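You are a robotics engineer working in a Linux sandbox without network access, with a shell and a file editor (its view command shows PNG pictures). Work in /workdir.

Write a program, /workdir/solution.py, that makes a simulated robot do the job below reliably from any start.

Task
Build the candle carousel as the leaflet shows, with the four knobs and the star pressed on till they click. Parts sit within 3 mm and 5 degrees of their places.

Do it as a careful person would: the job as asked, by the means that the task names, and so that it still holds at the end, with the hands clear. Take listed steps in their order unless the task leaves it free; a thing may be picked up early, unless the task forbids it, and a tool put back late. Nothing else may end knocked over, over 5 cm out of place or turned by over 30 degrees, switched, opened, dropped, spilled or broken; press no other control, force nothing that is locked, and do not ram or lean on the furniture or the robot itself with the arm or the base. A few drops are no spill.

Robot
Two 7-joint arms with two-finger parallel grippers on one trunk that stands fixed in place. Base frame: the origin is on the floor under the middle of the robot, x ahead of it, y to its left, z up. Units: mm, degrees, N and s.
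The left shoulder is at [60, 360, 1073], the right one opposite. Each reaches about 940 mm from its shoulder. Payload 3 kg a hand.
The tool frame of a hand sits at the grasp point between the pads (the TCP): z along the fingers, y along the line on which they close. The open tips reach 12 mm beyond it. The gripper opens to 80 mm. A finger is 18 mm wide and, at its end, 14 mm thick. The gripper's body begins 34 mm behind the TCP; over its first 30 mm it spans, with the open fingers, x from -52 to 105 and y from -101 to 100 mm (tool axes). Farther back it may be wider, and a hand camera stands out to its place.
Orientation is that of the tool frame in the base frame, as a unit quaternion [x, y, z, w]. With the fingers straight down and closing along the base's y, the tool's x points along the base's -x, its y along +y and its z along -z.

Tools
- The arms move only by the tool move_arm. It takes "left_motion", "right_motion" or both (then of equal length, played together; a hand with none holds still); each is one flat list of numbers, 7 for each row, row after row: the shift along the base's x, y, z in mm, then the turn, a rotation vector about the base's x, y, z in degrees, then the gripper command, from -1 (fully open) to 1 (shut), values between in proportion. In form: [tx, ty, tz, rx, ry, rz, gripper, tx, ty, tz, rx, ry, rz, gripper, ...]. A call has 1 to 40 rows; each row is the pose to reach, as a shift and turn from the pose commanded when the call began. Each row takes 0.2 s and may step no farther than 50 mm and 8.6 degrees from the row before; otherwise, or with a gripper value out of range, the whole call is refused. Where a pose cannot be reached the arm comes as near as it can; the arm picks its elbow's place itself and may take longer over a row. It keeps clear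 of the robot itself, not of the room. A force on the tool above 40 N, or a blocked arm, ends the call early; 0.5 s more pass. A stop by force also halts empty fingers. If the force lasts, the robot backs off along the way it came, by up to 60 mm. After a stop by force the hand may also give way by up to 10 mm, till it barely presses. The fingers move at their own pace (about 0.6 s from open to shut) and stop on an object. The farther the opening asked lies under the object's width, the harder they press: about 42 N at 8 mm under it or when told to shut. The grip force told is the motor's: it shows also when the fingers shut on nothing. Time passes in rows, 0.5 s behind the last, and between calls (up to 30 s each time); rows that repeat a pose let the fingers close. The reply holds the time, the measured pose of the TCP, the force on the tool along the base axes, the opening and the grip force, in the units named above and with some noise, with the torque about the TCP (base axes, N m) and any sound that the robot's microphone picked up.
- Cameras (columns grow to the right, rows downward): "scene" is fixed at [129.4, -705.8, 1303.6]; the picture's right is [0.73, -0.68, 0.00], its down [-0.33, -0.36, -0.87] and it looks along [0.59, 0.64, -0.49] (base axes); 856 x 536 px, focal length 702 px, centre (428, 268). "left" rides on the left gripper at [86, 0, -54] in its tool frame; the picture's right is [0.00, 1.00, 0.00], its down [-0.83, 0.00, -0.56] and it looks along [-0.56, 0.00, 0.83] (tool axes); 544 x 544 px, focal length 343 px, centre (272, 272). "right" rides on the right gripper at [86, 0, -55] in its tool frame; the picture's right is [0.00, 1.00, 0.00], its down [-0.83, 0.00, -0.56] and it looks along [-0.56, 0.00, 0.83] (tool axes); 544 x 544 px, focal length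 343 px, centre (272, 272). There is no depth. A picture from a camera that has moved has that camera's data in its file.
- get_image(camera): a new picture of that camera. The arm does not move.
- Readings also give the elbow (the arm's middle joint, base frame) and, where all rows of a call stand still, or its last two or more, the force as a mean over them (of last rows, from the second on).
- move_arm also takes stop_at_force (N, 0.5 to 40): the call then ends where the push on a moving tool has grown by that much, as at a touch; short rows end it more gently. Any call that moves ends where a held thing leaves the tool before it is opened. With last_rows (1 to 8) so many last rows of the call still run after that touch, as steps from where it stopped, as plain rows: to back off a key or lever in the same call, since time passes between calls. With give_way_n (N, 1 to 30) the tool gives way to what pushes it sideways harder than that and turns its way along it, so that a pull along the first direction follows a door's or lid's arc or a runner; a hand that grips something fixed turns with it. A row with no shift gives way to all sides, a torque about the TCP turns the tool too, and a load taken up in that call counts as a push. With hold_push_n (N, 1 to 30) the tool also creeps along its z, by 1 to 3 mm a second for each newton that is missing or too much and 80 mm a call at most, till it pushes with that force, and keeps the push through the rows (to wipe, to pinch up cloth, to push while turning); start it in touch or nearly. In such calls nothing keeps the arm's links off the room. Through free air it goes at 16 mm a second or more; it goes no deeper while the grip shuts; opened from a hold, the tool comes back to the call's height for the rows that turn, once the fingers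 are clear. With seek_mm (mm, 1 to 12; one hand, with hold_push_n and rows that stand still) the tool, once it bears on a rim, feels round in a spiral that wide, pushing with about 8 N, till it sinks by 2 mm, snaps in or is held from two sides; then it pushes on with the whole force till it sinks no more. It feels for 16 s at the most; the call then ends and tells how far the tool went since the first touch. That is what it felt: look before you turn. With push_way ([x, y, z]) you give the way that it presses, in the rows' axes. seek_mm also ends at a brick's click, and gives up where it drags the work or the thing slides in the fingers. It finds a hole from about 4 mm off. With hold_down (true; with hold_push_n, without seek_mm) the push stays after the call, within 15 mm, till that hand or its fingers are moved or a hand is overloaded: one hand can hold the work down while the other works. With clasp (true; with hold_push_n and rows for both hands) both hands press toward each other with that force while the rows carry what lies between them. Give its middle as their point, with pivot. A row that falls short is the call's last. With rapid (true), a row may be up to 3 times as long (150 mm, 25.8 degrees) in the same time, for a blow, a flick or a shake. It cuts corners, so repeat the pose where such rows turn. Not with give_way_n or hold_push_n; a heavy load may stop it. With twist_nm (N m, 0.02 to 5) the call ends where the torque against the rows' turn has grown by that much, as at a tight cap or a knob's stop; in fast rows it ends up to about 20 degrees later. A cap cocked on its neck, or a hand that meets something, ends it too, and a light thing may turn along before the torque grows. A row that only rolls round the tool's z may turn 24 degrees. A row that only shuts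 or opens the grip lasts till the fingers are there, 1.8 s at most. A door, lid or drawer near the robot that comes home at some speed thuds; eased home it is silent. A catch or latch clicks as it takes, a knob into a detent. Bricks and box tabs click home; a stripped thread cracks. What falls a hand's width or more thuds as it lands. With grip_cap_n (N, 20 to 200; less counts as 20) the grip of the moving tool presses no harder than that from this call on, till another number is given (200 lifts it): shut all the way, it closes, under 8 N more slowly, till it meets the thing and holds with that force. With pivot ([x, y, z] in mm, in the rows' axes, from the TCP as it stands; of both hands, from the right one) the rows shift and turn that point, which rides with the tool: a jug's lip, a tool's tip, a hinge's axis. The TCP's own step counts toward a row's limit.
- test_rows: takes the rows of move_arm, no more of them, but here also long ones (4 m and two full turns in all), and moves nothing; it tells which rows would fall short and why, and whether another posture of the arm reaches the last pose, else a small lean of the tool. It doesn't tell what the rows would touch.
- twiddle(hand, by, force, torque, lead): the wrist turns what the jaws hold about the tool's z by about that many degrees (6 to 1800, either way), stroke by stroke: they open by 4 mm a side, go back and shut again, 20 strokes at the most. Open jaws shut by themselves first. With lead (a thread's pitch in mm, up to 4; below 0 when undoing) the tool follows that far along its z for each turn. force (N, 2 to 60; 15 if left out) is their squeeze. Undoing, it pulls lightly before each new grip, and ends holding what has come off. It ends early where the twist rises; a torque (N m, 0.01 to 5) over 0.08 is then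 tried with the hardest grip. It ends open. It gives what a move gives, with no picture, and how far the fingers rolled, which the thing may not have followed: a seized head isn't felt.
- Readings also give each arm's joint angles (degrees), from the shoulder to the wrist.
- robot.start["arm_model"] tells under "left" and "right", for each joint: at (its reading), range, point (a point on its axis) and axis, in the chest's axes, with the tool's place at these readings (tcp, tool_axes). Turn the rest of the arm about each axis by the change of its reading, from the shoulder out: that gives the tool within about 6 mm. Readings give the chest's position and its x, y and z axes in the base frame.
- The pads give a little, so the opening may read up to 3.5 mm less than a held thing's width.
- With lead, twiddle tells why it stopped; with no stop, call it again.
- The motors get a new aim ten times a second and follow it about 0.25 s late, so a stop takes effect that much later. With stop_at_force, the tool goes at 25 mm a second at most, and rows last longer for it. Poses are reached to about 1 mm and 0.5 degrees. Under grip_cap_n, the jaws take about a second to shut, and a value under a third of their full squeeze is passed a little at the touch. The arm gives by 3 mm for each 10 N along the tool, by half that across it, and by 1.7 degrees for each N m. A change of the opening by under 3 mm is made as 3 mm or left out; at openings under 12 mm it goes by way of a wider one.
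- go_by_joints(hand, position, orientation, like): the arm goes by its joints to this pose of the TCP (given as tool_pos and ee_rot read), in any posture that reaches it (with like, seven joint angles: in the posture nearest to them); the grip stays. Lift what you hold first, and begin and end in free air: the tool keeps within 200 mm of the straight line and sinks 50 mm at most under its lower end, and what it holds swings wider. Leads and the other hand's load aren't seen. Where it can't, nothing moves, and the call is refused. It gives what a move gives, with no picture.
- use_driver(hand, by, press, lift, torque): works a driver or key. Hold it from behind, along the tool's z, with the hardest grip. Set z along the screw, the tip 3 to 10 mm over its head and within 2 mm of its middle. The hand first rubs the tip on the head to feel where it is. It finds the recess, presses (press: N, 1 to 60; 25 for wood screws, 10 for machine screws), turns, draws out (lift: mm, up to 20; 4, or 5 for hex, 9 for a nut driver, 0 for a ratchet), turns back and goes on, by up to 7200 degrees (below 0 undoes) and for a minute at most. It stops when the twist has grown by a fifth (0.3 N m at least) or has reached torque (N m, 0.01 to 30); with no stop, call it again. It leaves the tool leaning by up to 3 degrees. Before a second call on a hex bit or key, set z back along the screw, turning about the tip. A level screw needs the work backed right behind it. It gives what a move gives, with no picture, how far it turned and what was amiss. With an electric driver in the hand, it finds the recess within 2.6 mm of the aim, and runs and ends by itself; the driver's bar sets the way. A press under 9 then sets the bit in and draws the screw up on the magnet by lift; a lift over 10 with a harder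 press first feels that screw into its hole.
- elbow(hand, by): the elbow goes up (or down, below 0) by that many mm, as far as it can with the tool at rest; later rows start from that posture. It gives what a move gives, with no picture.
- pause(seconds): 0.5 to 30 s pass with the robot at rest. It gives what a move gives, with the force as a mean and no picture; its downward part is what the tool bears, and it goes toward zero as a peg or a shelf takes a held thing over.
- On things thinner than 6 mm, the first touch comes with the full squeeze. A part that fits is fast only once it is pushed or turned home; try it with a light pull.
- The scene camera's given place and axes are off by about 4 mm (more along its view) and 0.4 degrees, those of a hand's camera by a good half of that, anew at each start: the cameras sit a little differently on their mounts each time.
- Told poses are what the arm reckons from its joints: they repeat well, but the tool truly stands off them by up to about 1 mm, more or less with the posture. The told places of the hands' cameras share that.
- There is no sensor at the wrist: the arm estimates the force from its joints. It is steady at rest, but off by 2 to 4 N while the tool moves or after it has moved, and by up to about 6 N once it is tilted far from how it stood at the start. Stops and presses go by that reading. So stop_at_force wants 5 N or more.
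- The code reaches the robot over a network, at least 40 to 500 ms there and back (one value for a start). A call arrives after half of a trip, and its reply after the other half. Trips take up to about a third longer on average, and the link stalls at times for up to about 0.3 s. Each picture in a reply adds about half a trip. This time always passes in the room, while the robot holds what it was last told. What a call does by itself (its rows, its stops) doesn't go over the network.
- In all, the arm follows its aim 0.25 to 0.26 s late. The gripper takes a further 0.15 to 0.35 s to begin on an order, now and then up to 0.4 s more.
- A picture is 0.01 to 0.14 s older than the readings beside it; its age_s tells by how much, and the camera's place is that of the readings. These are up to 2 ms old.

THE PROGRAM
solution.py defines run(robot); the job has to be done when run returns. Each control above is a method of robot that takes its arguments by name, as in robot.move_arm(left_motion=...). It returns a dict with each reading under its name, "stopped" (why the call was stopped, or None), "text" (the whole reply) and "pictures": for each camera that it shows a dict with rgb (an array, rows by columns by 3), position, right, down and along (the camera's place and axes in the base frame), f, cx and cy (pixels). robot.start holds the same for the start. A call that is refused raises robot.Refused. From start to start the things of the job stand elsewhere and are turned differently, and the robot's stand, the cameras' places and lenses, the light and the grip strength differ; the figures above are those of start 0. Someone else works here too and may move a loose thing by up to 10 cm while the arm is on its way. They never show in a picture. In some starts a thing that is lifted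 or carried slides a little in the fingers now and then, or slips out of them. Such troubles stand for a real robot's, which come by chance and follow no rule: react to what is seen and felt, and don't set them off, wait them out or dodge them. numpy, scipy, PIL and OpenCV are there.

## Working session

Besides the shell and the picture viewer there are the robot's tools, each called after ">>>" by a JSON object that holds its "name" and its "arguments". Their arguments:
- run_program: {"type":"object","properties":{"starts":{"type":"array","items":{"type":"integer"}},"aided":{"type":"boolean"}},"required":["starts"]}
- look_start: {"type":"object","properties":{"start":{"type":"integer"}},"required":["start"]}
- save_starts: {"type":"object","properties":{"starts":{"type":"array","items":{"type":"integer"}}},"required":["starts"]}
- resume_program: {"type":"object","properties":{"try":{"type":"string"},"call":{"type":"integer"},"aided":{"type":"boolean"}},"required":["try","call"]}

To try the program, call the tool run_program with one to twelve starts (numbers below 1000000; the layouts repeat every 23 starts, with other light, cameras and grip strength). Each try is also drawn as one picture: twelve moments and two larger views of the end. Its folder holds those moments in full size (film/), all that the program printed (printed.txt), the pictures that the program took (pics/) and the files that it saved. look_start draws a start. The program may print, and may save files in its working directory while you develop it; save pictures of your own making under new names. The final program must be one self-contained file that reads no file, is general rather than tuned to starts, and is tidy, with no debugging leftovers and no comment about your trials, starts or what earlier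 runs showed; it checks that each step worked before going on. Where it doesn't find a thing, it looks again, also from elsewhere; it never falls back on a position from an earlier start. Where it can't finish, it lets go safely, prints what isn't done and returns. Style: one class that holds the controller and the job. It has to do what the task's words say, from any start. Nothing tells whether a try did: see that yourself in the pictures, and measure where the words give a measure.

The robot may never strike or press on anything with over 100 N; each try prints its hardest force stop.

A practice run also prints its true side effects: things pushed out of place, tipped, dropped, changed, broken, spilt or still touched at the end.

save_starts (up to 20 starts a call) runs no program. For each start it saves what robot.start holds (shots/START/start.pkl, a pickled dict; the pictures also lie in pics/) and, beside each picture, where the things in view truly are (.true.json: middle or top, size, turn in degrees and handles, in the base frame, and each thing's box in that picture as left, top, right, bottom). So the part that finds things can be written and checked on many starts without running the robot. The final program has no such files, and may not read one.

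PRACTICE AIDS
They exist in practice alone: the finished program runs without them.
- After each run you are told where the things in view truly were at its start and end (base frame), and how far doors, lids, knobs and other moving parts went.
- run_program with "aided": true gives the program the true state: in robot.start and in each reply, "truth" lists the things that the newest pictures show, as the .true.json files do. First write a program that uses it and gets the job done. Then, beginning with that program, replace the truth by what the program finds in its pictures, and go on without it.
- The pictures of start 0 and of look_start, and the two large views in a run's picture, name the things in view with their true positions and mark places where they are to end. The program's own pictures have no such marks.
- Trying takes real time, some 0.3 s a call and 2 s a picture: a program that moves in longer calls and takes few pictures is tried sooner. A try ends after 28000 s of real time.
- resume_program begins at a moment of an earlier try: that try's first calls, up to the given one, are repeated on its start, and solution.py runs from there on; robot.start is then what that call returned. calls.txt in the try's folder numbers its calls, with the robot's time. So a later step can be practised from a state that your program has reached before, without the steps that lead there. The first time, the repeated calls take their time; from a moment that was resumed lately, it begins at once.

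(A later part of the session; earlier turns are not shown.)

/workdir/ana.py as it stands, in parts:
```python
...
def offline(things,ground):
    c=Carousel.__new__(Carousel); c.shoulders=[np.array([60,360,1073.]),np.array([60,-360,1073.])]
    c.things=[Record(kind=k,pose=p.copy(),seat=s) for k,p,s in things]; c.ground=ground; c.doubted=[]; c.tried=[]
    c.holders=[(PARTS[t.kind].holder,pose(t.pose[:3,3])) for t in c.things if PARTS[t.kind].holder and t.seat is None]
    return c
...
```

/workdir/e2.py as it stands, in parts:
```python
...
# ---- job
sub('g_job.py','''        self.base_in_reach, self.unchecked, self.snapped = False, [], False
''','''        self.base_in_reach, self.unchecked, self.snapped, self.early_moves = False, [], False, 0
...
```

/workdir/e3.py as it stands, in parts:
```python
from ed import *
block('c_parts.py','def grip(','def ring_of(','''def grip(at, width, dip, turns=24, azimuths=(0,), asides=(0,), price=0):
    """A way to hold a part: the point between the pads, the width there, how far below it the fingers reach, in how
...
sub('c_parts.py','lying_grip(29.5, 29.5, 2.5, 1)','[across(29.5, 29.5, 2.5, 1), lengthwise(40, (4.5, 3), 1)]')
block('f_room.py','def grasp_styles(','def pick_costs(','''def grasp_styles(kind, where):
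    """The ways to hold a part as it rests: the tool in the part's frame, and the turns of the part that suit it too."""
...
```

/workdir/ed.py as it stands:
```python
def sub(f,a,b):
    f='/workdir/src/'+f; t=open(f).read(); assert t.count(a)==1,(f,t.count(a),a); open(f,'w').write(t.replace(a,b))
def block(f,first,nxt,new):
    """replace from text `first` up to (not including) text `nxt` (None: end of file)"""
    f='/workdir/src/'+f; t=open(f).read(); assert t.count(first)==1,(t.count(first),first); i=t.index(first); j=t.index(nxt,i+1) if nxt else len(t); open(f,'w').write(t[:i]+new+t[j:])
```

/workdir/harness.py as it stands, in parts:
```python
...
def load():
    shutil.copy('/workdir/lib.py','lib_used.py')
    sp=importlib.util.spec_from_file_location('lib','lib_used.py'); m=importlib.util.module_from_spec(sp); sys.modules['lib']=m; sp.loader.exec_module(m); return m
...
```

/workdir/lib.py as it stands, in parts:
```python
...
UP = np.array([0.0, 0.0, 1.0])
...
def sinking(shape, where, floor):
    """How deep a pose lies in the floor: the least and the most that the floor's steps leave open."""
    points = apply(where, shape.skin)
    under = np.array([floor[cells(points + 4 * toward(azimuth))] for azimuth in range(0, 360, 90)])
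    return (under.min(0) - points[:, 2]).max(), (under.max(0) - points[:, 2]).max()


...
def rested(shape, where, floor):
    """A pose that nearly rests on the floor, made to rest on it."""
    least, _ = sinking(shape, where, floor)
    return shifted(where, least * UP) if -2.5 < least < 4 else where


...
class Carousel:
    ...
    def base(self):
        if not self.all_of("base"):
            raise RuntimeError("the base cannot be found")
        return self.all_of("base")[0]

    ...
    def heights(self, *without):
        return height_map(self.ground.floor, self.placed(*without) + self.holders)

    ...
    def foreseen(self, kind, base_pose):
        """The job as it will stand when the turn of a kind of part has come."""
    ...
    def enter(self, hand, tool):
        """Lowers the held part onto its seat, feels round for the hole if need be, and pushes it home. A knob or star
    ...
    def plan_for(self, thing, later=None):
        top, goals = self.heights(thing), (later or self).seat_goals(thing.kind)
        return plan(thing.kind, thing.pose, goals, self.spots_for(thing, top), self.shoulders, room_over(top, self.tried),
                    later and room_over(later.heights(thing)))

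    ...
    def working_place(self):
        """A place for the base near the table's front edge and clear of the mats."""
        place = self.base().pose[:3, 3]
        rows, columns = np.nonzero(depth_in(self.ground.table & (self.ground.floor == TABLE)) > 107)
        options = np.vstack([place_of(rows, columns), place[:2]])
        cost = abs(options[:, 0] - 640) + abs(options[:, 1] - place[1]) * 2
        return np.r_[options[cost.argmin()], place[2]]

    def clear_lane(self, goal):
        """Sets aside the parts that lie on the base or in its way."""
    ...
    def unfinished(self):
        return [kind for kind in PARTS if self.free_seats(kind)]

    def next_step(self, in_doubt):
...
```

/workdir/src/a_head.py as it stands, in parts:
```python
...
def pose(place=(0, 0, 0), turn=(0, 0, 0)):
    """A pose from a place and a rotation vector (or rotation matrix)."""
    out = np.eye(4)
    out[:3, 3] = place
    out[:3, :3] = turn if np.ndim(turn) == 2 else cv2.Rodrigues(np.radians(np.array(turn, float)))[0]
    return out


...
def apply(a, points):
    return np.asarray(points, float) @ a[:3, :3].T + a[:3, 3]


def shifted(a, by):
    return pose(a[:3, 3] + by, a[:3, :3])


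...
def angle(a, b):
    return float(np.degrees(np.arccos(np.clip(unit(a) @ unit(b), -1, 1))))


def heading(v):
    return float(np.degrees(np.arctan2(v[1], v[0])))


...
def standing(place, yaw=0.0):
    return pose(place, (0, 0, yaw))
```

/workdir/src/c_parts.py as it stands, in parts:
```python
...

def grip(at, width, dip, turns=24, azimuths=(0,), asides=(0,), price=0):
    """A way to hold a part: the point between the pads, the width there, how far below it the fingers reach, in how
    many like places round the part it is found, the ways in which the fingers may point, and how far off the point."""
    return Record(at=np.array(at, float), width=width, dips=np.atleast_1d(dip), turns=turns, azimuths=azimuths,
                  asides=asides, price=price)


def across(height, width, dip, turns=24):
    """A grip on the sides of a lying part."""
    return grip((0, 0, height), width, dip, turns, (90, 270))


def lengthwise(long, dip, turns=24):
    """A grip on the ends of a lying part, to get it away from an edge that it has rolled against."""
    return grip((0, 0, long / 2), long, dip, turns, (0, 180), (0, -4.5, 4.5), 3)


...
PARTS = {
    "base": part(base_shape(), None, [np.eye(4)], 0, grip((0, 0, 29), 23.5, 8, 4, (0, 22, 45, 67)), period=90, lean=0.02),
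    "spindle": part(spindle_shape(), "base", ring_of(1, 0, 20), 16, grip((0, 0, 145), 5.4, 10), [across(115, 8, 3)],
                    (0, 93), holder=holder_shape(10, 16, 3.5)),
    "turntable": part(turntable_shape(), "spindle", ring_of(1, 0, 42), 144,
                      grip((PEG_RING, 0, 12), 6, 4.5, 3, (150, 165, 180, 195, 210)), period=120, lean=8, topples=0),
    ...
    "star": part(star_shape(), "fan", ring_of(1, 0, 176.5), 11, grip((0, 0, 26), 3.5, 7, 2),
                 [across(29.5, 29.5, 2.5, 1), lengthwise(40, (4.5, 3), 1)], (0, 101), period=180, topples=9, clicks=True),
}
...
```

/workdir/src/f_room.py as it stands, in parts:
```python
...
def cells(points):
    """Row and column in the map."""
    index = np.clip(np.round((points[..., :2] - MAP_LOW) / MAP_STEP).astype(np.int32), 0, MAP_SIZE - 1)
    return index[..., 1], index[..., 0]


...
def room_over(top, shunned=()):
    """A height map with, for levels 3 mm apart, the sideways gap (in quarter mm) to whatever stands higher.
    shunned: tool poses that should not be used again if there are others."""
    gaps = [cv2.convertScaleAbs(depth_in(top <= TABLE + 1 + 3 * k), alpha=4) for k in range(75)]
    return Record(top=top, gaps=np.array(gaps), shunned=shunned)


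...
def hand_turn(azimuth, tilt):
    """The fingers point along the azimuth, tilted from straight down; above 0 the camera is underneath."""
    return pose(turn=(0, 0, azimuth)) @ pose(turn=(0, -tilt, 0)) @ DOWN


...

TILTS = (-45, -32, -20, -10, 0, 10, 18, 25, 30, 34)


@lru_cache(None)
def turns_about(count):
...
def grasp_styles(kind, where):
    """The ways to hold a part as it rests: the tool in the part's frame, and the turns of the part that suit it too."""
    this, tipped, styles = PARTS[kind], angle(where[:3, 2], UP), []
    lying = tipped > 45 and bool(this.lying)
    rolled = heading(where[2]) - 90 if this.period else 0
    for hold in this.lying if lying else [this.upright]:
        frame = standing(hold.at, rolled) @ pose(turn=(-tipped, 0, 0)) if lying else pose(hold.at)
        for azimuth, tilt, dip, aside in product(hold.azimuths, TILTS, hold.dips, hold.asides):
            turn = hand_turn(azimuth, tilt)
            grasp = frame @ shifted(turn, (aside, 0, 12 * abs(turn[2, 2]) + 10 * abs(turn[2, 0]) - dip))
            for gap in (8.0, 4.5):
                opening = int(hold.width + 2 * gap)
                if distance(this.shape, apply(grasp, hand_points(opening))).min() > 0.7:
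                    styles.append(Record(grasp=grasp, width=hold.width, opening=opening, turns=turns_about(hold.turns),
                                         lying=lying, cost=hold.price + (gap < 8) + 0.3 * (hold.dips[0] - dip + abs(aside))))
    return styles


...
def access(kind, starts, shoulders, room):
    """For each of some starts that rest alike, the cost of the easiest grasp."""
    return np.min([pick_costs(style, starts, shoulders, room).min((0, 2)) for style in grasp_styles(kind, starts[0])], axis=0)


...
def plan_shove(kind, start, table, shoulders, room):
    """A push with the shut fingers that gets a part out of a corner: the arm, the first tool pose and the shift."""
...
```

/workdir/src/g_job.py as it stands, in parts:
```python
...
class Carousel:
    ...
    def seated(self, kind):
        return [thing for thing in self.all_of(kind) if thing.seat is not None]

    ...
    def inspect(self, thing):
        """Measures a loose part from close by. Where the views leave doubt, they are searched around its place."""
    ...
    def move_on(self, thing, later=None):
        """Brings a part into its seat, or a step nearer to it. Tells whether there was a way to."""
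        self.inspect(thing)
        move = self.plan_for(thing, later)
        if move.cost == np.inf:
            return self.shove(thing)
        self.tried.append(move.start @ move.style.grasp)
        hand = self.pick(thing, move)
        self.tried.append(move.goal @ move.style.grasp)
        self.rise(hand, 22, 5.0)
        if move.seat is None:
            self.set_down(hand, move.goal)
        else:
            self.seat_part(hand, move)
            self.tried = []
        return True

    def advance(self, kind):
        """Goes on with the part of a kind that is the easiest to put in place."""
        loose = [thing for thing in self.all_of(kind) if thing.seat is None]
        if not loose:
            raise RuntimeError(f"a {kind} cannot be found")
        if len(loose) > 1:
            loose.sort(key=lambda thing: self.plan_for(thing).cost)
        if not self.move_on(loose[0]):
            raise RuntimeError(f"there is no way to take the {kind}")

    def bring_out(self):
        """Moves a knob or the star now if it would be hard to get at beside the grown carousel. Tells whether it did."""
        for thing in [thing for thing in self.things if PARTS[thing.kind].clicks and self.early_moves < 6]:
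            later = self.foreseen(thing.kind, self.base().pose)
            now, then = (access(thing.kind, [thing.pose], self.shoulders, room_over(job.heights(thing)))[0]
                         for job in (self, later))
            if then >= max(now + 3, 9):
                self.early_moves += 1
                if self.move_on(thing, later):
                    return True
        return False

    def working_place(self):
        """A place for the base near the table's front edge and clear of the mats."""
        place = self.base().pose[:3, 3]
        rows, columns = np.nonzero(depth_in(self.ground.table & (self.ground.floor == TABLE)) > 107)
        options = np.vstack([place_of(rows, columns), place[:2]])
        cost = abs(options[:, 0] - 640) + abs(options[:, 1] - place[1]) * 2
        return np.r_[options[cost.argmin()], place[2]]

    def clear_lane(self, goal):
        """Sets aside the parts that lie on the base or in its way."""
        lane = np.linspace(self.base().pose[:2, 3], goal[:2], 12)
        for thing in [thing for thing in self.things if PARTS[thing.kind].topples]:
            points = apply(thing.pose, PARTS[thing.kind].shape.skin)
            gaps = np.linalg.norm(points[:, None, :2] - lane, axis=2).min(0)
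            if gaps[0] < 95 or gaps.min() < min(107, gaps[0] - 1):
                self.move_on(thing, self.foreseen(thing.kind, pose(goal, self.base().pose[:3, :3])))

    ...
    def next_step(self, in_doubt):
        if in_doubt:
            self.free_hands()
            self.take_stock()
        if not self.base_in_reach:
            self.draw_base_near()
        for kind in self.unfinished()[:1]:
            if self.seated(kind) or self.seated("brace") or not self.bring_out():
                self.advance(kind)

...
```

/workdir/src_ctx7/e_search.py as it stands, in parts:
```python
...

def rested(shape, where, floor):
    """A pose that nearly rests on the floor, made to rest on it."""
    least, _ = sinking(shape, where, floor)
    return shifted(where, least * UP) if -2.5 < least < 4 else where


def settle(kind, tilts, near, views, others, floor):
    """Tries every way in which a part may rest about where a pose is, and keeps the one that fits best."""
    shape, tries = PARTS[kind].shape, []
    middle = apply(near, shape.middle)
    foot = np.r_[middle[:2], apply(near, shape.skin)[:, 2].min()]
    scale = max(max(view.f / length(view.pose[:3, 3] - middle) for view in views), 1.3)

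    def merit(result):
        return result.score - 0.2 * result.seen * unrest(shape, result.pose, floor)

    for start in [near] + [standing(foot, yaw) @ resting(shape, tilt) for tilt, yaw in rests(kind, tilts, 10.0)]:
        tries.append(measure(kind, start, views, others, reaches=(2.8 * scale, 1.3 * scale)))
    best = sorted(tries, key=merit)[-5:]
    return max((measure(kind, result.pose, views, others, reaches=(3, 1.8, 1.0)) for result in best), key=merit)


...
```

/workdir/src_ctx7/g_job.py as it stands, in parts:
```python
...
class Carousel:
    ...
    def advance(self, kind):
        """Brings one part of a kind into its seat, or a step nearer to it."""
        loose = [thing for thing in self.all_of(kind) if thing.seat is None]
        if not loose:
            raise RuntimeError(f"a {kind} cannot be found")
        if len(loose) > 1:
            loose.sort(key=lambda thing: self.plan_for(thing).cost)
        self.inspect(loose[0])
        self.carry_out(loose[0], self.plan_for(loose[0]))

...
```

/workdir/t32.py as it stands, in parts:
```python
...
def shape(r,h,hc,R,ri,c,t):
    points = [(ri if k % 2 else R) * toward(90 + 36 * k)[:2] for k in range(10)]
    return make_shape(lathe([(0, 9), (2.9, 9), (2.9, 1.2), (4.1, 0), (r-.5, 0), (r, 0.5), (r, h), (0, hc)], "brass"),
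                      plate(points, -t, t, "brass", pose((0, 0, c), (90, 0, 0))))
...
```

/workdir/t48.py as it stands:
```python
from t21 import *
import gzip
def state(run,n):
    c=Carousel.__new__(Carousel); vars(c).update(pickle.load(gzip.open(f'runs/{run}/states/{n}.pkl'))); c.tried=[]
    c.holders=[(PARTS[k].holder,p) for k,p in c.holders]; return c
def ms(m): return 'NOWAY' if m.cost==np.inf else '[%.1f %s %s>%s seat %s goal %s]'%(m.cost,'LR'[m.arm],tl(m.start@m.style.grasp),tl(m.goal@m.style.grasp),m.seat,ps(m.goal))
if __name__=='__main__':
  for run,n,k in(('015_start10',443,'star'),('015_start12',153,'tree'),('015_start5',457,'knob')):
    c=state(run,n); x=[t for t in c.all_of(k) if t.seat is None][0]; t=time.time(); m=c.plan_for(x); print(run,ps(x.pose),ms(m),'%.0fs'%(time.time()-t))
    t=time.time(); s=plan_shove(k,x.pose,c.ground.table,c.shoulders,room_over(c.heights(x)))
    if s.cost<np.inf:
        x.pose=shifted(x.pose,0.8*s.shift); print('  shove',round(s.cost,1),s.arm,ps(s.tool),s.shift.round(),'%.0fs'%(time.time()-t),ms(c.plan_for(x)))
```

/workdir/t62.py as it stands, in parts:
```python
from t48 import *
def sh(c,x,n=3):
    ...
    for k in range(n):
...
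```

```bash
cd /workdir && sed -i 's/def across(/def crosswise(/; s/\[across(/[crosswise(/' src/c_parts.py && cat > e4.py <<'E'
from ed import *
sub('c_parts.py','''def grip(at, width, dip, turns=24, azimuths=(0,), asides=(0,), price=0):''','''def grip(at, width, dip, turns=24, azimuths=(0,), tilts=(-45, -32, -20, -10, 0, 10, 18, 25, 30, 34), asides=(0,), price=0):''')
sub('c_parts.py','''                  asides=asides, price=price)''','''                  tilts=tilts, asides=asides, price=price)''')
sub('c_parts.py','(0, 180), (0, -4.5, 4.5), 3)','(0, 180), (-15, 0, 15), (0, -4, 4), 3)')
sub('c_parts.py','lengthwise(40, (4.5, 3), 1)','lengthwise(40, 3.5, 1)')
sub('f_room.py','''TILTS = (-45, -32, -20, -10, 0, 10, 18, 25, 30, 34)


''','')
sub('f_room.py','product(hold.azimuths, TILTS,','product(hold.azimuths, hold.tilts,')
E
python e4.py; python build.py; python t62.py; cat > t64.py <<'E'
# dry run of the whole job on the first stock of a run
from t62 import *
def dry(run):
    D=load(run); st=D.stocks[0]; c=offline(*st); c.early_moves=0; c.base_in_reach=True; log=[]; t0=time.time()
    ins={}
    for l in open(f'runs/{run}/log.txt'):
        pass
    def move_on(x,later=None):
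        m=c.plan_for(x,later)
        if m.cost==np.inf:
            s=plan_shove(x.kind,x.pose,c.ground.table,c.shoulders,room_over(c.heights(x)))
            if s.cost==np.inf: log.append(f'NOWAY({x.kind} {ps(x.pose)})'); return False
            x.pose=shifted(x.pose,0.8*s.shift); log.append(f'SHOVE({x.kind})'); return True
        T=m.goal@m.style.grasp
        if m.seat is None or m.cost>7 or T[2,0]<-0.6: log.append('%s%s:%.0f%s%s%s'%('EARLY-' if later else '',x.kind,m.cost,'' if m.seat is not None else '>t%d'%angle(m.goal[:3,2],UP),' len' if m.style.lying and m.style.width in(21,54,40) else '',' under' if T[2,0]<-0.6 else ''))
        x.pose,x.seat=m.goal,m.seat
        if m.seat is None and m.goal[2,2]>0.7: x.pose=standing((*m.goal[:2,3],c.ground.floor[cells(m.goal[:3,3])]),heading(m.goal[:3,0]))
        elif m.seat is None: x.pose=rested(PARTS[x.kind].shape,shifted(x.pose,-0.01*UP),c.ground.floor); x.pose=shifted(x.pose,sinking(PARTS[x.kind].shape,x.pose,c.ground.floor)[0]*UP)
        return True
    c.move_on=move_on
    for x in c.things:
        if PARTS[x.kind].topples: x.pose=rested(PARTS[x.kind].shape,x.pose,c.ground.floor)
    goal=c.working_place(); c.clear_lane(goal); c.base().pose=pose(goal,c.base().pose[:3,:3])
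    try:
        for n in range(45):
            if c.unfinished(): c.next_step(False)
    except RuntimeError as e: log.append('FAIL '+str(e))
    return '%s %.0fs %s %s'%(run,time.time()-t0,c.unfinished() or '',' | '.join(log))
if __name__=='__main__':
    from multiprocessing import Pool
    runs=sys.argv[1:] or sorted(os.path.basename(r) for r in glob.glob('runs/01[45]_*')+glob.glob('runs/021_*'))
    with Pool(2) as p:
        for r in p.imap(dry,runs): print(r,flush=True)
E
timeout 560 python t64.py 021_start34 021_start27 021_start40 021_start45
```

```text
021_start34
   (859.4 143.3 750.8 | t103.2 az17 yaw103.7) NOWAY 2s
   shove 8.3 0 [836. 105. 770.] 32/-60 [31. 26.  0.] 1s
   (883.9 163.8 750.8 | t103.2 az17 yaw103.7) NOWAY 1s
   shove 21.1 0 [899. 207. 758.] -32/180 [ -7. -39.   0.] 1s
   (878.3 132.3 750.8 | t103.2 az17 yaw103.7) NOWAY 2s
   no shove
021_start27
   (629.0 311.6 749.8 | t93.3 az98 yaw-170.8) [13.5 L 15/8>-8/29 seat None goal (768.8 261.6 761.6 | t101.0 az120 yaw-150.0)] 1s
021_start27
   (626.7 250.6 750.0 | t100.8 az106 yaw-162.4) [13.5 L 15/16>5/28 seat None goal (768.8 261.6 758.1 | t101.0 az120 yaw-150.0)] 2s
015_start10
   (763.0 314.2 759.5 | t100.6 az-110 yaw-18.7) [9.3 L -10/70>-12/-33 seat None goal (726.4 319.7 761.6 | t101.0 az150 yaw-120.0)] 2s
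015_start5
   (678.3 -166.5 757.6 | t87.7 az175 yaw-94.9) [5.8 L 30/-4>-58/-120 seat 3 goal (591.3 11.0 876.1 | t0.1 az14 yaw150.4)] 1s
021_start34 83s  tree:10 under | knob:12>t90 len | star:14>t101
021_start27 72s  knob:15>t90 len | star:14>t101 len
021_start40 65s  EARLY-tree:10>t92 | knob:10
021_start45 68s  tree:9>t92 | star:11>t101 len
```

```bash
cd /workdir && cat > t65.py <<'E'
from t62 import *
def one(run):
    D=load(run); c=offline(*D.stocks[0]); goal=c.working_place(); c.base().pose=pose(goal,c.base().pose[:3,:3]); o=[]
    for x in c.things:
        if PARTS[x.kind].clicks:
            x.pose=rested(PARTS[x.kind].shape,x.pose,c.ground.floor)
            a=[access(x.kind,[x.pose],c.shoulders,room_over(j.heights(x)))[0] for j in (c,c.foreseen('pillar',c.base().pose),c.foreseen(x.kind,c.base().pose))]
            if max(a)>2.5: o.append('%s(%d,%d,t%d) %.1f/%.1f/%.1f'%(x.kind,*x.pose[:2,3],angle(x.pose[:3,2],UP),*a))
    return run+' '+' | '.join(o)
if __name__=='__main__':
    from multiprocessing import Pool
    runs=sys.argv[1:] or sorted(os.path.basename(r) for r in glob.glob('runs/01[45]_*')+glob.glob('runs/021_*'))
    with Pool(2) as p:
        for r in p.imap(one,runs): print(r,flush=True)
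E
python t65.py
```

```text
014_start0 knob(672,-467,t1) 4.8/4.4/4.4
014_start13 
014_start3 star(733,235,t100) 3.9/2.2/0.1 | knob(726,-144,t3) 3.1/1.2/0.0
014_start6 knob(753,-149,t5) inf/3.0/0.1
014_start7 star(821,314,t102) 3.1/0.0/0.0 | knob(777,-121,t1) 3.5/0.5/0.0
014_start9 star(844,139,t97) 4.3/2.0/1.4
015_start1 
015_start10 
015_start12 knob(650,-131,t88) 1.2/2.6/2.6
015_start15 star(794,331,t101) 3.1/0.1/0.1 | knob(720,-21,t1) 2.0/3.4/0.7
015_start19 
015_start5 star(732,197,t98) 0.2/2.1/3.5
015_start8 knob(755,-108,t5) inf/0.3/0.0
015_start9 star(844,139,t98) 5.4/2.1/1.6 | knob(577,-352,t16) inf/inf/inf
021_start25 knob(750,-118,t3) inf/1.2/0.1
021_start27 star(629,311,t93) inf/5.1/5.1 | knob(784,-93,t0) inf/0.7/0.1 | knob(634,-378,t89) 3.9/3.9/3.9
021_start34 star(857,145,t102) inf/2.4/4.6 | knob(561,-143,t84) 0.0/3.0/3.0
021_start36 
021_start37 
021_start39 star(850,226,t98) 4.0/3.2/3.2 | knob(760,-119,t1) 3.0/5.8/0.6
021_start40 knob(794,-89,t85) 5.7/7.1/2.0
021_start45 star(737,380,t104) 4.0/3.2/3.2
```

```bash
cd /workdir && cat > e5.py <<'E'
from ed import *
block('g_job.py','    def bring_out(self):','    def working_place(','''    def hemmed_in(self, thing, later):
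        """Whether a part, turned a little either way, would later be much harder to get at than it is now."""
        turned = [standing(thing.pose[:3, 3], yaw) @ pose(turn=thing.pose[:3, :3]) for yaw in (-10, 0, 10)]
        now = access(thing.kind, [thing.pose], self.shoulders, room_over(self.heights(thing)))[0]
        return access(thing.kind, turned, self.shoulders, room_over(later.heights(thing))).max() >= max(now + 3, 9)

    def bring_out(self):
        """Moves a knob or the star now if the grown carousel would be in the way of it. Tells whether it did."""
        for thing in [thing for thing in self.things if PARTS[thing.kind].clicks and self.early_moves < 6]:
            later = self.foreseen(thing.kind, self.base().pose)
            if self.hemmed_in(thing, later):
                self.inspect(thing)
                if self.hemmed_in(thing, later) and self.move_on(thing, later):
                    self.early_moves += 1
                    return True
        return False

''')
sub('g_job.py','''        self.inspect(thing)
        move = self.plan_for(thing, later)
''','''        move = self.plan_for(thing, later)
''')
sub('g_job.py','''        if not self.move_on(loose[0]):''','''        self.inspect(loose[0])
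        if not self.move_on(loose[0]):''')
sub('g_job.py','''                self.move_on(thing, self.foreseen(''','''                self.inspect(thing)
                self.move_on(thing, self.foreseen(''')
sub('g_job.py','''            if self.seated(kind) or self.seated("brace") or not self.bring_out():''','''            if not (kind in ("spindle", "pillar") and not self.seated(kind) and self.bring_out()):''')
E
python e5.py; python build.py; sed -i 's/    c.move_on=move_on/    c.move_on=move_on; c.inspect=lambda x:None/' t64.py; (timeout 1500 python t64.py > v/dry.txt 2>&1 &) ; sleep 570; cat v/dry.txt
```

```text
014_start0 43s  knob:11>t90
014_start13 32s  star:10>t101
014_start3 32s  star:9>t4
014_start6 33s  
014_start7 32s  
014_start9 38s  EARLY-star:12>t8
015_start1 36s  
015_start10 43s  EARLY-tree:9>t3 | star:9>t101
015_start12 60s  knob:11>t90 | star:10>t101
015_start15 48s  EARLY-tree:11>t92 | star:10>t101 len
015_start19 61s  EARLY-tree:7>t0 | knob:7>t90 | star:9
015_start5 61s  knob:15>t90 | knob:5 under | star:12>t101 len
015_start8 36s  tree:5 under
015_start9 48s  EARLY-star:13>t8 | SHOVE(knob)
021_start25 36s  
021_start27 62s  SHOVE(star) | knob:12>t90 len | star:12>t101 len
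021_start34 73s  NOWAY(star (857.6 146.0 750.5 | t102.7 az11 yaw100.8)) | tree:10 under | EARLY-star:11>t101 | knob:12>t90 len
021_start36 39s  star:10>t101
021_start37 37s  star:9>t101
021_start39 41s  EARLY-star:13>t101
021_start40 59s  EARLY-tree:10>t92 | knob:10
021_start45 60s  tree:9>t92 | star:11>t101 len
```

```bash
cd /workdir && for k in star knob tree; do echo $k $(grep -h "^ *= $k" runs/01[45]_*/log.txt runs/021_*/log.txt | sed 's/.* \([0-9.]*\) | t\([0-9.]*\) .*/\2/' | sort -n | uniq -c | awk '{print $2}' | tr '\n' ' '); done; cat > t66.py <<'E'
import pickle,glob,json,numpy as np
f=sorted(glob.glob('shots/17/pics/*.true.json'))
for g in f:
    for t in json.load(open(g)) if isinstance(json.load(open(g)),list) else json.load(open(g)).get('things',[]):
        if 'knob' in str(t.get('name')) : print(t)
    break
E
python t66.py | cut -c1-300
```

```text
star 0.7 93.6 98.2 98.5 98.8 99.4 99.5 99.7 100.0 100.3 100.4 100.7 100.8 100.9 101.0 101.1 101.2 101.4 101.5 101.6 102.2 102.8 103.1 103.2 103.9
knob 0.1 0.2 0.4 0.6 0.7 0.8 0.9 1.0 1.1 1.2 1.3 1.4 1.5 1.6 1.7 1.8 1.9 2.0 2.1 2.2 2.5 3.0 3.3 22.1 24.5 28.5 29.7 81.8 82.7 84.4 85.0 85.1 85.3 85.6 85.7 85.9 86.0 87.5 87.7 87.8 87.9 88.3 88.8 89.7 90.1 179.0
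tree 0.6 0.8 0.9 1.0 1.1 1.2 1.3 1.4 1.5 1.6 1.7 1.8 1.9 2.1 2.2 2.3 69.7 70.8 71.9 75.1 76.1 87.3 87.6 87.7 87.8 87.9 88.4 89.3 90.1
```

```bash
cd /workdir && cat > e6.py <<'E'
from ed import *
block('e_search.py','def rested(','def settle(','''def rested(shape, where, floor):
    """A pose that nearly rests on the floor, made to rest on it. On level ground, what stands is upright."""
    least, most = sinking(shape, where, floor)
    if least == most and angle(where[:3, 2], UP) < 6:
        where = standing(apply(where, shape.middle) - shape.middle, heading(where[:3, 0]))
        least, _ = sinking(shape, where, floor)
    return shifted(where, least * UP) if -2.5 < least < 4 else where


''')
sub('f_room.py','''        for azimuth, tilt, dip, aside in product(hold.azimuths, hold.tilts, hold.dips, hold.asides):
            turn = hand_turn(azimuth, tilt)
            grasp = frame @ shifted(turn, (aside, 0, 12 * abs(turn[2, 2]) + 10 * abs(turn[2, 0]) - dip))
''','''        deepest = apply(where, hold.at)[2] - apply(where, this.shape.skin)[:, 2].min() - 1.3 if lying else np.inf
        for azimuth, tilt, dip, aside in product(hold.azimuths, hold.tilts, hold.dips, hold.asides):
            turn = hand_turn(azimuth, tilt)
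            grasp = frame @ shifted(turn, (aside, 0, 12 * abs(turn[2, 2]) + 10 * abs(turn[2, 0]) - min(dip, deepest)))
''')
sub('g_job.py','''            if not (kind in ("spindle", "pillar") and not self.seated(kind) and self.bring_out()):''','''            if kind != "pillar" or self.seated(kind) or not self.bring_out():''')
E
python e6.py; python build.py; python t64.py 021_start27 021_start34 021_start45 015_start15 015_start5 015_start9; cat maxh.txt; cat solution.py; ls exp.py
```

```text
021_start27 60s  EARLY-star:14>t101 len | knob:12>t90 len
021_start34 70s  tree:10 under | EARLY-star:11>t101 | knob:12>t90 len
021_start45 57s  tree:9>t92 | star:11>t101 len
015_start15 44s  EARLY-tree:11>t92 | star:10>t101 len
015_start5 60s  knob:15>t90 | knob:5 under | star:12>t101 len
015_start9 45s  EARLY-star:10>t8 | SHOVE(knob)
7
import sys; sys.path.insert(0,'/workdir')
from harness import runls: cannot access 'exp.py': No such file or directory
```

```bash
cd /workdir; free -m; cat /sys/fs/cgroup/memory.max /sys/fs/cgroup/cpu.max 2>/dev/null; df -h /workdir | tail -1; du -sh runs
```

```text
               total        used        free      shared  buff/cache   available
Mem:            3984         366        3044          13         809        3617
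Swap:              0           0           0
/dev/vda        252G  7.0G   75G   9% /
5.5G	runs
```

```bash
cd /workdir
echo ok
```

```text
ok
```

>>> {"name": "run_program", "arguments": {"starts": [27,34,40,45,36,18,20]}}

```text
start 27: the program ran to its end; ended at 1548 s after 572 calls; force stops 0; side effects: none; picture: runs/022_start27/film.png
truly, at the start (base frame, mm): carousel base middle [788.0, 60.0, 758.0], turned -99.0 degrees; steel spindle middle [882.0, 249.0, 833.0], turned -87.0 degrees; white turntable middle [631.0, 464.0, 763.0], turned 47.0 degrees; fir tree middle [749.0, 231.0, 775.0], turned 23.0 degrees; fir tree middle [652.0, 286.0, 775.0], turned 170.0 degrees; fir tree middle [766.0, 280.0, 775.0], turned 170.0 degrees; turned pillar middle [885.0, -110.0, 814.0], turned -90.0 degrees; turned pillar middle [885.0, -165.0, 814.0], turned -90.0 degrees; turned pillar middle [825.0, -110.0, 814.0], turned -90.0 degrees; turned pillar middle [825.0, -165.0, 814.0], turned -90.0 degrees; red cross brace middle [910.0, -319.0, 756.0], turned 26.0 degrees; little red candle middle [730.0, -120.0, 778.0], turned -90.0 degrees; little red candle middle [730.0, -186.0, 778.0], turned -90.0 degrees; little red candle middle [730.0, -252.0, 778.0], turned -90.0 degrees; little red candle middle [730.0, -318.0, 778.0], turned -90.0 degrees; fan wheel middle [826.0, 399.0, 767.0], turned -87.0 degrees
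truly, at the end (base frame, mm): carousel base middle [687.0, 59.0, 758.0], turned -99.0 degrees; white turntable middle [686.0, 59.0, 795.0], turned 81.0 degrees; fir tree middle [675.0, 89.0, 815.0], turned -80.0 degrees; fir tree middle [665.0, 34.0, 815.0], turned -156.0 degrees; fir tree middle [719.0, 54.0, 815.0], turned 24.0 degrees; turned pillar middle [630.0, 17.0, 824.0], turned -67.0 degrees; turned pillar middle [646.0, 115.0, 824.0], turned -94.0 degrees; turned pillar middle [728.0, 2.0, 824.0], turned -54.0 degrees; red cross brace middle [687.0, 59.0, 877.0], turned 36.0 degrees; little red candle middle [700.0, 139.0, 791.0], turned -160.0 degrees; little red candle middle [607.0, 72.0, 791.0], turned -66.0 degrees; little red candle middle [767.0, 46.0, 791.0], turned 111.0 degrees; little red candle middle [674.0, -21.0, 791.0], turned -54.0 degrees; fan wheel middle [687.0, 59.0, 905.0], turned -120.0 degrees; pillar knob middle [646.0, 115.0, 888.0], turned -161.0 degrees; pillar knob middle [630.0, 17.0, 888.0], turned -41.0 degrees
Hitch: the fan slipped out of the hand
Hitch: the fan slipped out of the hand
The carousel is built.

start 34: the program ran to its end; ended at 2018 s after 794 calls; force stops 1, the hardest at 40 N; side effects: none; picture: runs/022_start34/film.png
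truly, at the start (base frame, mm): carousel base middle [748.0, -5.0, 758.0], turned -87.0 degrees; steel spindle middle [826.0, 192.0, 833.0], turned -89.0 degrees; white turntable middle [606.0, 377.0, 769.0], turned -25.0 degrees; fir tree middle [600.0, 267.0, 775.0], turned 150.0 degrees; fir tree middle [653.0, 275.0, 775.0], turned 166.0 degrees; fir tree middle [767.0, 118.0, 755.0], turned 1.0 degrees; turned pillar middle [869.0, -174.0, 814.0], turned -92.0 degrees; turned pillar middle [867.0, -229.0, 814.0], turned -92.0 degrees; turned pillar middle [809.0, -172.0, 814.0], turned -92.0 degrees; turned pillar middle [807.0, -227.0, 814.0], turned -92.0 degrees; red cross brace middle [870.0, -372.0, 759.0], turned 88.0 degrees; little red candle middle [714.0, -179.0, 778.0], turned -92.0 degrees; little red candle middle [712.0, -245.0, 778.0], turned -92.0 degrees; little red candle middle [709.0, -311.0, 778.0], turned -92.0 degrees; little red candle middle [707.0, -377.0, 778.0], turned -92.0 degrees; fan wheel middle [798.0, 439.0, 759.0], turned 144.0 degrees
truly, at the end (base frame, mm): carousel base middle [642.0, -23.0, 758.0], turned -81.0 degrees; steel spindle middle [642.0, -23.0, 843.0], turned -115.0 degrees; white turntable middle [643.0, -24.0, 795.0], turned 10.0 degrees; fir tree middle [648.0, -56.0, 815.0], turned -156.0 degrees; fir tree middle [669.0, -3.0, 815.0], turned 69.0 degrees; fir tree middle [612.0, -12.0, 815.0], turned 29.0 degrees; turned pillar middle [601.0, -80.0, 824.0], turned -89.0 degrees; turned pillar middle [586.0, 18.0, 824.0], turned -106.0 degrees; turned pillar middle [698.0, -65.0, 824.0], turned -18.0 degrees; turned pillar middle [683.0, 33.0, 824.0], turned -98.0 degrees; red cross brace middle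 [642.0, -23.0, 877.0], turned 144.0 degrees; little red candle middle [655.0, -104.0, 791.0], turned -37.0 degrees; little red candle middle [562.0, -36.0, 791.0], turned -81.0 degrees; little red candle middle [723.0, -11.0, 791.0], turned -53.0 degrees; little red candle middle [630.0, 57.0, 791.0], turned -39.0 degrees; fan wheel middle [642.0, -23.0, 905.0], turned 61.0 degrees
Hitch: the base is not where it was
Hitch: the star slipped out of the hand
Hitch: the star slipped out of the hand
Hitch: the star has been moved
Hitch: the star is not in its seat
Hitch: a star cannot be found
Not done: star

start 40: the program ran to its end; ended at 1585 s after 586 calls; force stops 0; side effects: none; picture: runs/022_start40/film.png
truly, at the start (base frame, mm): carousel base middle [722.0, 3.0, 758.0], turned -89.0 degrees; steel spindle middle [805.0, 171.0, 833.0], turned -97.0 degrees; white turntable middle [625.0, 394.0, 769.0], turned 18.0 degrees; fir tree middle [581.0, 306.0, 775.0], turned 15.0 degrees; fir tree middle [682.0, 291.0, 775.0], turned -9.0 degrees; fir tree middle [705.0, 120.0, 756.0], turned 142.0 degrees; turned pillar middle [841.0, -161.0, 814.0], turned -91.0 degrees; turned pillar middle [841.0, -216.0, 814.0], turned -91.0 degrees; turned pillar middle [781.0, -160.0, 814.0], turned -91.0 degrees; turned pillar middle [781.0, -215.0, 814.0], turned -91.0 degrees; red cross brace middle [794.0, -332.0, 764.0], turned -46.0 degrees; little red candle middle [686.0, -169.0, 778.0], turned -91.0 degrees; little red candle middle [685.0, -235.0, 778.0], turned -91.0 degrees; little red candle middle [685.0, -301.0, 778.0], turned -91.0 degrees; little red candle middle [684.0, -367.0, 778.0], turned -91.0 degrees; fan wheel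 middle [834.0, 352.0, 759.0], turned 59.0 degrees
truly, at the end (base frame, mm): carousel base middle [641.0, 2.0, 758.0], turned -90.0 degrees; steel spindle middle [641.0, 2.0, 843.0], turned -113.0 degrees; white turntable middle [641.0, 2.0, 795.0], turned 74.0 degrees; fir tree middle [673.0, -7.0, 815.0], turned 91.0 degrees; fir tree middle [618.0, -21.0, 815.0], turned 34.0 degrees; fir tree middle [633.0, 33.0, 815.0], turned 105.0 degrees; turned pillar middle [591.0, -47.0, 824.0], turned -76.0 degrees; turned pillar middle [592.0, 52.0, 824.0], turned -105.0 degrees; turned pillar middle [690.0, -47.0, 824.0], turned -13.0 degrees; turned pillar middle [691.0, 52.0, 824.0], turned -14.0 degrees; red cross brace middle [641.0, 2.0, 877.0], turned -45.0 degrees; little red candle middle [641.0, -79.0, 791.0], turned -56.0 degrees; little red candle middle [560.0, 3.0, 791.0], turned -72.0 degrees; little red candle middle [722.0, 2.0, 791.0], turned -60.0 degrees; fan wheel middle [641.0, 2.0, 905.0], turned -12.0 degrees; pillar knob middle [690.0, -47.0, 888.0], turned 78.0 degrees
Hitch: the turntable slipped out of the hand
Hitch: the candle slipped out of the hand
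The carousel is built.

start 45: the program ran to its end; ended at 2072 s after 816 calls; force stops 0; side effects: none; picture: runs/022_start45/film.png
truly, at the start (base frame, mm): carousel base middle [732.0, 118.0, 758.0], turned -88.0 degrees; steel spindle middle [814.0, 275.0, 833.0], turned -90.0 degrees; white turntable middle [583.0, 427.0, 765.0], turned -127.0 degrees; fir tree middle [820.0, 374.0, 775.0], turned -62.0 degrees; fir tree middle [657.0, 539.0, 767.0], turned 164.0 degrees; fir tree middle [902.0, 260.0, 753.0], turned -69.0 degrees; turned pillar middle [861.0, -62.0, 814.0], turned -93.0 degrees; turned pillar middle [858.0, -117.0, 814.0], turned -93.0 degrees; turned pillar middle [801.0, -59.0, 814.0], turned -93.0 degrees; turned pillar middle [798.0, -114.0, 814.0], turned -93.0 degrees; red cross brace middle [806.0, -231.0, 764.0], turned -48.0 degrees; little red candle middle [706.0, -63.0, 778.0], turned -93.0 degrees; little red candle middle [702.0, -129.0, 778.0], turned -93.0 degrees; little red candle middle [698.0, -195.0, 778.0], turned -93.0 degrees; little red candle middle [694.0, -261.0, 778.0], turned -93.0 degrees; fan wheel middle [788.0, 524.0, 758.0], turned -92.0 degrees
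truly, at the end (base frame, mm): carousel base middle [640.0, 118.0, 758.0], turned -89.0 degrees; steel spindle middle [640.0, 118.0, 843.0], turned -144.0 degrees; white turntable middle [641.0, 118.0, 795.0], turned -42.0 degrees; fir tree middle [631.0, 150.0, 815.0], turned -141.0 degrees; fir tree middle [673.0, 111.0, 815.0], turned -28.0 degrees; fir tree middle [618.0, 94.0, 815.0], turned 30.0 degrees; turned pillar middle [592.0, 67.0, 824.0], turned -76.0 degrees; turned pillar middle [590.0, 166.0, 824.0], turned -82.0 degrees; turned pillar middle [689.0, 169.0, 824.0], turned -91.0 degrees; turned pillar middle [691.0, 70.0, 824.0], turned -31.0 degrees; red cross brace middle [640.0, 118.0, 877.0], turned -44.0 degrees; little red candle middle [722.0, 120.0, 791.0], turned -77.0 degrees; little red candle middle [638.0, 199.0, 791.0], turned -122.0 degrees; little red candle middle [643.0, 37.0, 791.0], turned -61.0 degrees; little red candle middle [560.0, 116.0, 791.0], turned -48.0 degrees; fan wheel middle [640.0, 118.0, 905.0], turned -167.0 degrees
Hitch: the tree has been moved
Hitch: the tree has been moved
Hitch: the star has been moved
Hitch: the star slipped out of the hand
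Hitch: a star cannot be found
Hitch: a star cannot be found
Hitch: a star cannot be found
Hitch: a star cannot be found
                          ^^^^^^^^^^^^^^^^^^^^^^^^^^^^^^^^^^
KeyError: 'too many hitches'

start 36: the program ran to its end; ended at 1194 s after 497 calls; force stops 0; side effects: none; picture: runs/022_start36/film.png
truly, at the start (base frame, mm): carousel base middle [760.0, 7.0, 758.0], turned -90.0 degrees; steel spindle middle [804.0, 187.0, 833.0], turned -101.0 degrees; white turntable middle [642.0, 442.0, 768.0], turned 109.0 degrees; fir tree middle [643.0, 258.0, 775.0], turned 79.0 degrees; fir tree middle [590.0, 288.0, 775.0], turned 180.0 degrees; fir tree middle [744.0, 228.0, 775.0], turned 54.0 degrees; turned pillar middle [845.0, -145.0, 814.0], turned -90.0 degrees; turned pillar middle [844.0, -200.0, 814.0], turned -90.0 degrees; turned pillar middle [785.0, -145.0, 814.0], turned -90.0 degrees; turned pillar middle [784.0, -200.0, 814.0], turned -90.0 degrees; red cross brace middle [872.0, -315.0, 758.0], turned -87.0 degrees; little red candle middle [690.0, -155.0, 778.0], turned -90.0 degrees; little red candle middle [689.0, -221.0, 778.0], turned -90.0 degrees; little red candle middle [689.0, -287.0, 778.0], turned -90.0 degrees; little red candle middle [689.0, -353.0, 778.0], turned -90.0 degrees; fan wheel middle [859.0, 345.0, 759.0], turned 155.0 degrees
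truly, at the end (base frame, mm): carousel base middle [637.0, 43.0, 758.0], turned -93.0 degrees; steel spindle middle [637.0, 43.0, 843.0], turned -114.0 degrees; white turntable middle [638.0, 43.0, 795.0], turned 21.0 degrees; fir tree middle [658.0, 68.0, 815.0], turned -5.0 degrees; fir tree middle [649.0, 12.0, 815.0], turned -130.0 degrees; fir tree middle [606.0, 48.0, 815.0], turned 62.0 degrees; turned pillar middle [585.0, -4.0, 824.0], turned -78.0 degrees; turned pillar middle [590.0, 95.0, 824.0], turned -92.0 degrees; turned pillar middle [684.0, -9.0, 824.0], turned -18.0 degrees; turned pillar middle [689.0, 90.0, 824.0], turned -63.0 degrees; red cross brace middle [637.0, 43.0, 877.0], turned -48.0 degrees; little red candle middle [642.0, 124.0, 791.0], turned -61.0 degrees; little red candle middle [557.0, 48.0, 791.0], turned -62.0 degrees; little red candle middle [718.0, 39.0, 791.0], turned -168.0 degrees; little red candle middle [633.0, -37.0, 791.0], turned -41.0 degrees; fan wheel middle [637.0, 43.0, 905.0], turned 80.0 degrees
Hitch: the base is not where it was
The carousel is built.

start 18: the program ran to its end; ended at 1206 s after 487 calls; force stops 0; side effects: none; picture: runs/022_start18/film.png
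truly, at the start (base frame, mm): carousel base middle [735.0, 60.0, 758.0], turned -90.0 degrees; steel spindle middle [834.0, 247.0, 833.0], turned -93.0 degrees; white turntable middle [671.0, 456.0, 769.0], turned -169.0 degrees; fir tree middle [785.0, 291.0, 775.0], turned -118.0 degrees; fir tree middle [685.0, 193.0, 767.0], turned 70.0 degrees; fir tree middle [576.0, 278.0, 767.0], turned -168.0 degrees; turned pillar middle [835.0, -110.0, 814.0], turned -90.0 degrees; turned pillar middle [835.0, -165.0, 814.0], turned -90.0 degrees; turned pillar middle [775.0, -110.0, 814.0], turned -90.0 degrees; turned pillar middle [775.0, -165.0, 814.0], turned -90.0 degrees; red cross brace middle [790.0, -282.0, 764.0], turned -45.0 degrees; little red candle middle [680.0, -120.0, 778.0], turned -90.0 degrees; little red candle middle [680.0, -186.0, 778.0], turned -90.0 degrees; little red candle middle [680.0, -252.0, 778.0], turned -90.0 degrees; little red candle middle [680.0, -318.0, 778.0], turned -90.0 degrees; fan wheel middle [855.0, 428.0, 759.0], turned -75.0 degrees
truly, at the end (base frame, mm): carousel base middle [641.0, 59.0, 758.0], turned -89.0 degrees; steel spindle middle [641.0, 59.0, 843.0], turned -168.0 degrees; white turntable middle [641.0, 58.0, 795.0], turned 94.0 degrees; fir tree middle [623.0, 86.0, 815.0], turned -174.0 degrees; fir tree middle [673.0, 61.0, 815.0], turned -29.0 degrees; fir tree middle [627.0, 28.0, 815.0], turned -165.0 degrees; turned pillar middle [592.0, 8.0, 824.0], turned -69.0 degrees; turned pillar middle [590.0, 107.0, 824.0], turned -13.0 degrees; turned pillar middle [689.0, 110.0, 824.0], turned -121.0 degrees; turned pillar middle [691.0, 11.0, 824.0], turned -12.0 degrees; red cross brace middle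 [641.0, 59.0, 877.0], turned -44.0 degrees; little red candle middle [643.0, -22.0, 791.0], turned -43.0 degrees; little red candle middle [560.0, 57.0, 791.0], turned -59.0 degrees; little red candle middle [639.0, 140.0, 791.0], turned -44.0 degrees; fan wheel middle [641.0, 59.0, 905.0], turned -157.0 degrees; pillar knob middle [590.0, 107.0, 889.0], turned -168.0 degrees
The carousel is built.

start 20: the program ran to its end; ended at 2008 s after 846 calls; force stops 0; side effects: none; picture: runs/022_start20/film.png
truly, at the start (base frame, mm): carousel base middle [732.0, 104.0, 758.0], turned -95.0 degrees; steel spindle middle [816.0, 278.0, 833.0], turned -91.0 degrees; white turntable middle [589.0, 529.0, 762.0], turned 151.0 degrees; fir tree middle [684.0, 320.0, 775.0], turned 60.0 degrees; fir tree middle [711.0, 251.0, 775.0], turned 139.0 degrees; fir tree middle [580.0, 291.0, 775.0], turned -68.0 degrees; turned pillar middle [835.0, -60.0, 814.0], turned -90.0 degrees; turned pillar middle [835.0, -115.0, 814.0], turned -90.0 degrees; turned pillar middle [775.0, -60.0, 814.0], turned -90.0 degrees; turned pillar middle [775.0, -115.0, 814.0], turned -90.0 degrees; red cross brace middle [864.0, -263.0, 756.0], turned -71.0 degrees; little red candle middle [680.0, -70.0, 778.0], turned -90.0 degrees; little red candle middle [680.0, -136.0, 778.0], turned -90.0 degrees; little red candle middle [680.0, -202.0, 778.0], turned -90.0 degrees; little red candle middle [680.0, -268.0, 778.0], turned -90.0 degrees; fan wheel middle [820.0, 449.0, 759.0], turned -6.0 degrees
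truly, at the end (base frame, mm): carousel base middle [641.0, 103.0, 758.0], turned -89.0 degrees; steel spindle middle [641.0, 103.0, 843.0], turned -149.0 degrees; white turntable middle [642.0, 103.0, 795.0], turned 19.0 degrees; fir tree middle [663.0, 127.0, 815.0], turned -59.0 degrees; fir tree middle [610.0, 108.0, 815.0], turned 179.0 degrees; fir tree middle [653.0, 71.0, 815.0], turned -33.0 degrees; turned pillar middle [592.0, 53.0, 824.0], turned -55.0 degrees; turned pillar middle [591.0, 152.0, 824.0], turned -122.0 degrees; turned pillar middle [691.0, 54.0, 824.0], turned -33.0 degrees; turned pillar middle [690.0, 153.0, 824.0], turned -75.0 degrees; red cross brace middle [641.0, 103.0, 877.0], turned -45.0 degrees; little red candle middle [723.0, 104.0, 791.0], turned -89.0 degrees; little red candle middle [641.0, 184.0, 791.0], turned -119.0 degrees; little red candle middle [561.0, 102.0, 791.0], turned -59.0 degrees; little red candle middle [642.0, 22.0, 791.0], turned -45.0 degrees; fan wheel middle [649.0, 147.0, 900.0], turned -58.0 degrees
Hitch: the turntable cannot be got at
Hitch: the fan slipped out of the hand
Hitch: a fan cannot be found
Hitch: a fan cannot be found
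Hitch: a fan cannot be found
Hitch: a fan cannot be found
Hitch: a fan cannot be found
Hitch: a fan cannot be found
                          ^^^^^^^^^^^^^^^^^^^^^^^^^^^^^^^^^^
KeyError: 'too many hitches'
```

```bash
cd /workdir; for s in 34 45 20 27 40 36; do echo == $s; grep -n "^ *!! \|^> advance \(star\|fan\)\|> bring_out\|> press_on_top\|> shove" runs/022_start$s/log.txt | grep -v "!! \(advance\|seat_part\)" | cut -c1-130; done
```

```text
== 34
69:!! inspect: RuntimeError('the base is not where it was')
70:!! draw_base_near: RuntimeError('the base is not where it was')
655:> bring_out   [886]
973:   > press_on_top knob(683.5 33.1 877.0 | t0.0 az0 yaw24.0) 1.7718268544538205  [1229]
1038:   > press_on_top knob(698.7 -64.9 877.0 | t0.0 az0 yaw9.1) 1.7121646506885781  [1353]
1099:   > press_on_top knob(585.8 17.6 877.0 | t0.0 az0 yaw99.3) 1.7020845691978366  [1469]
1196:   > press_on_top knob(600.6 -82.2 877.0 | t0.0 az0 yaw-172.3) 0.8427015532837459  [1615]
1205:> advance fan  [1631]
1255:> advance star  [1705]
1265: > shove star(859.0 145.5 752.5 | t106.9 az16 yaw102.0)  [1718]
1272:> advance star  [1735]
1287: > shove star(859.0 145.4 752.4 | t106.7 az16 yaw102.5)  [1758]
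1294:> advance star  [1774]
1309: > shove star(859.0 145.2 752.3 | t106.6 az16 yaw102.6)  [1798]
1317:> advance star  [1817]
1328: > shove star(873.4 137.2 750.2 | t101.9 az40 yaw132.8)  [1831]
1336:> advance star  [1851]
1347: > shove star(849.9 129.0 750.1 | t101.2 az35 yaw127.0)  [1865]
1355:> advance star  [1881]
1366: > shove star(848.0 128.2 750.1 | t100.9 az36 yaw124.5)  [1896]
1374:> advance star  [1915]
1394:!! set_down: RuntimeError('the star slipped out of the hand')
1436:> advance star  [1992]
1466:> advance star  [2028]
1486:!! insert: RuntimeError('the star slipped out of the hand')
1536:> advance star  [2113]
1550:!! pick: RuntimeError('the star has been moved')
1601:> advance star  [2197]
1739:> advance star  [2395]
== 45
191:!! pick: RuntimeError('the tree has been moved')
251:!! pick: RuntimeError('the tree has been moved')
723:> bring_out   [1025]
1213:> advance fan  [1688]
1264:> advance star  [1770]
1293:> advance star  [1808]
1306:!! pick: RuntimeError('the star has been moved')
1346:> advance star  [1869]
1369:!! insert: RuntimeError('the star slipped out of the hand')
1444:> advance star  [2038]
1512:> advance star  [2158]
1581:> advance star  [2279]
1650:> advance star  [2402]
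== 20
135:!! pick: RuntimeError('the turntable cannot be got at')
634:> bring_out   [835]
956:   > press_on_top knob(691.1 153.2 877.0 | t0.0 az0 yaw0.9) 1.8955350055599638  [1205]
1028:   > press_on_top knob(691.5 54.1 877.0 | t0.0 az0 yaw90.4) 1.1770447317436492  [1323]
1150:   > press_on_top knob(592.7 53.0 877.0 | t0.0 az0 yaw30.2) 0.6997690437492565  [1545]
1159:> advance fan  [1574]
1180:!! insert: RuntimeError('the fan slipped out of the hand')
1251:> advance fan  [1716]
1320:> advance fan  [1830]
1389:> advance fan  [1948]
1458:> advance fan  [2063]
1528:> advance fan  [2179]
1597:> advance fan  [2293]
== 27
589:> bring_out   [861]
1081:   > press_on_top knob(627.8 17.4 877.0 | t0.0 az0 yaw80.8) 1.1417265800960195  [1483]
1092:> advance fan  [1517]
1112:!! insert: RuntimeError('the fan slipped out of the hand')
1161:> advance fan  [1601]
1226:> advance fan  [1679]
1292:> advance star  [1910]
1321:> advance star  [1948]
== 40
183:!! insert: RuntimeError('the turntable slipped out of the hand')
738:> bring_out   [1021]
1056:   > press_on_top knob(690.1 51.8 877.0 | t0.0 az0 yaw30.2) 1.3163299649660303  [1427]
1121:   > press_on_top knob(690.0 -47.4 877.0 | t0.0 az0 yaw90.0) 1.6707843908972109  [1555]
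1185:   > press_on_top knob(588.8 53.9 877.0 | t0.0 az0 yaw45.5) 1.9242021695451967  [1665]
1285:   > press_on_top knob(590.3 -48.6 877.0 | t0.0 az0 yaw-179.5) 0.6024166565961195  [1801]
1295:> advance fan  [1827]
1344:> advance star  [1901]
1393:   > press_on_top star(640.7 1.8 916.5 | t0.0 az0 yaw172.6) -0.18849201855653064  [1959]
== 36
49:!! inspect: RuntimeError('the base is not where it was')
50:!! draw_base_near: RuntimeError('the base is not where it was')
625:> bring_out   [837]
1112:> advance fan  [1379]
1162:> advance star  [1451]
1191:> advance star  [1489]
1246:   > press_on_top star(636.9 42.1 916.5 | t0.0 az0 yaw166.2) -0.6846256340118089  [1566]
```

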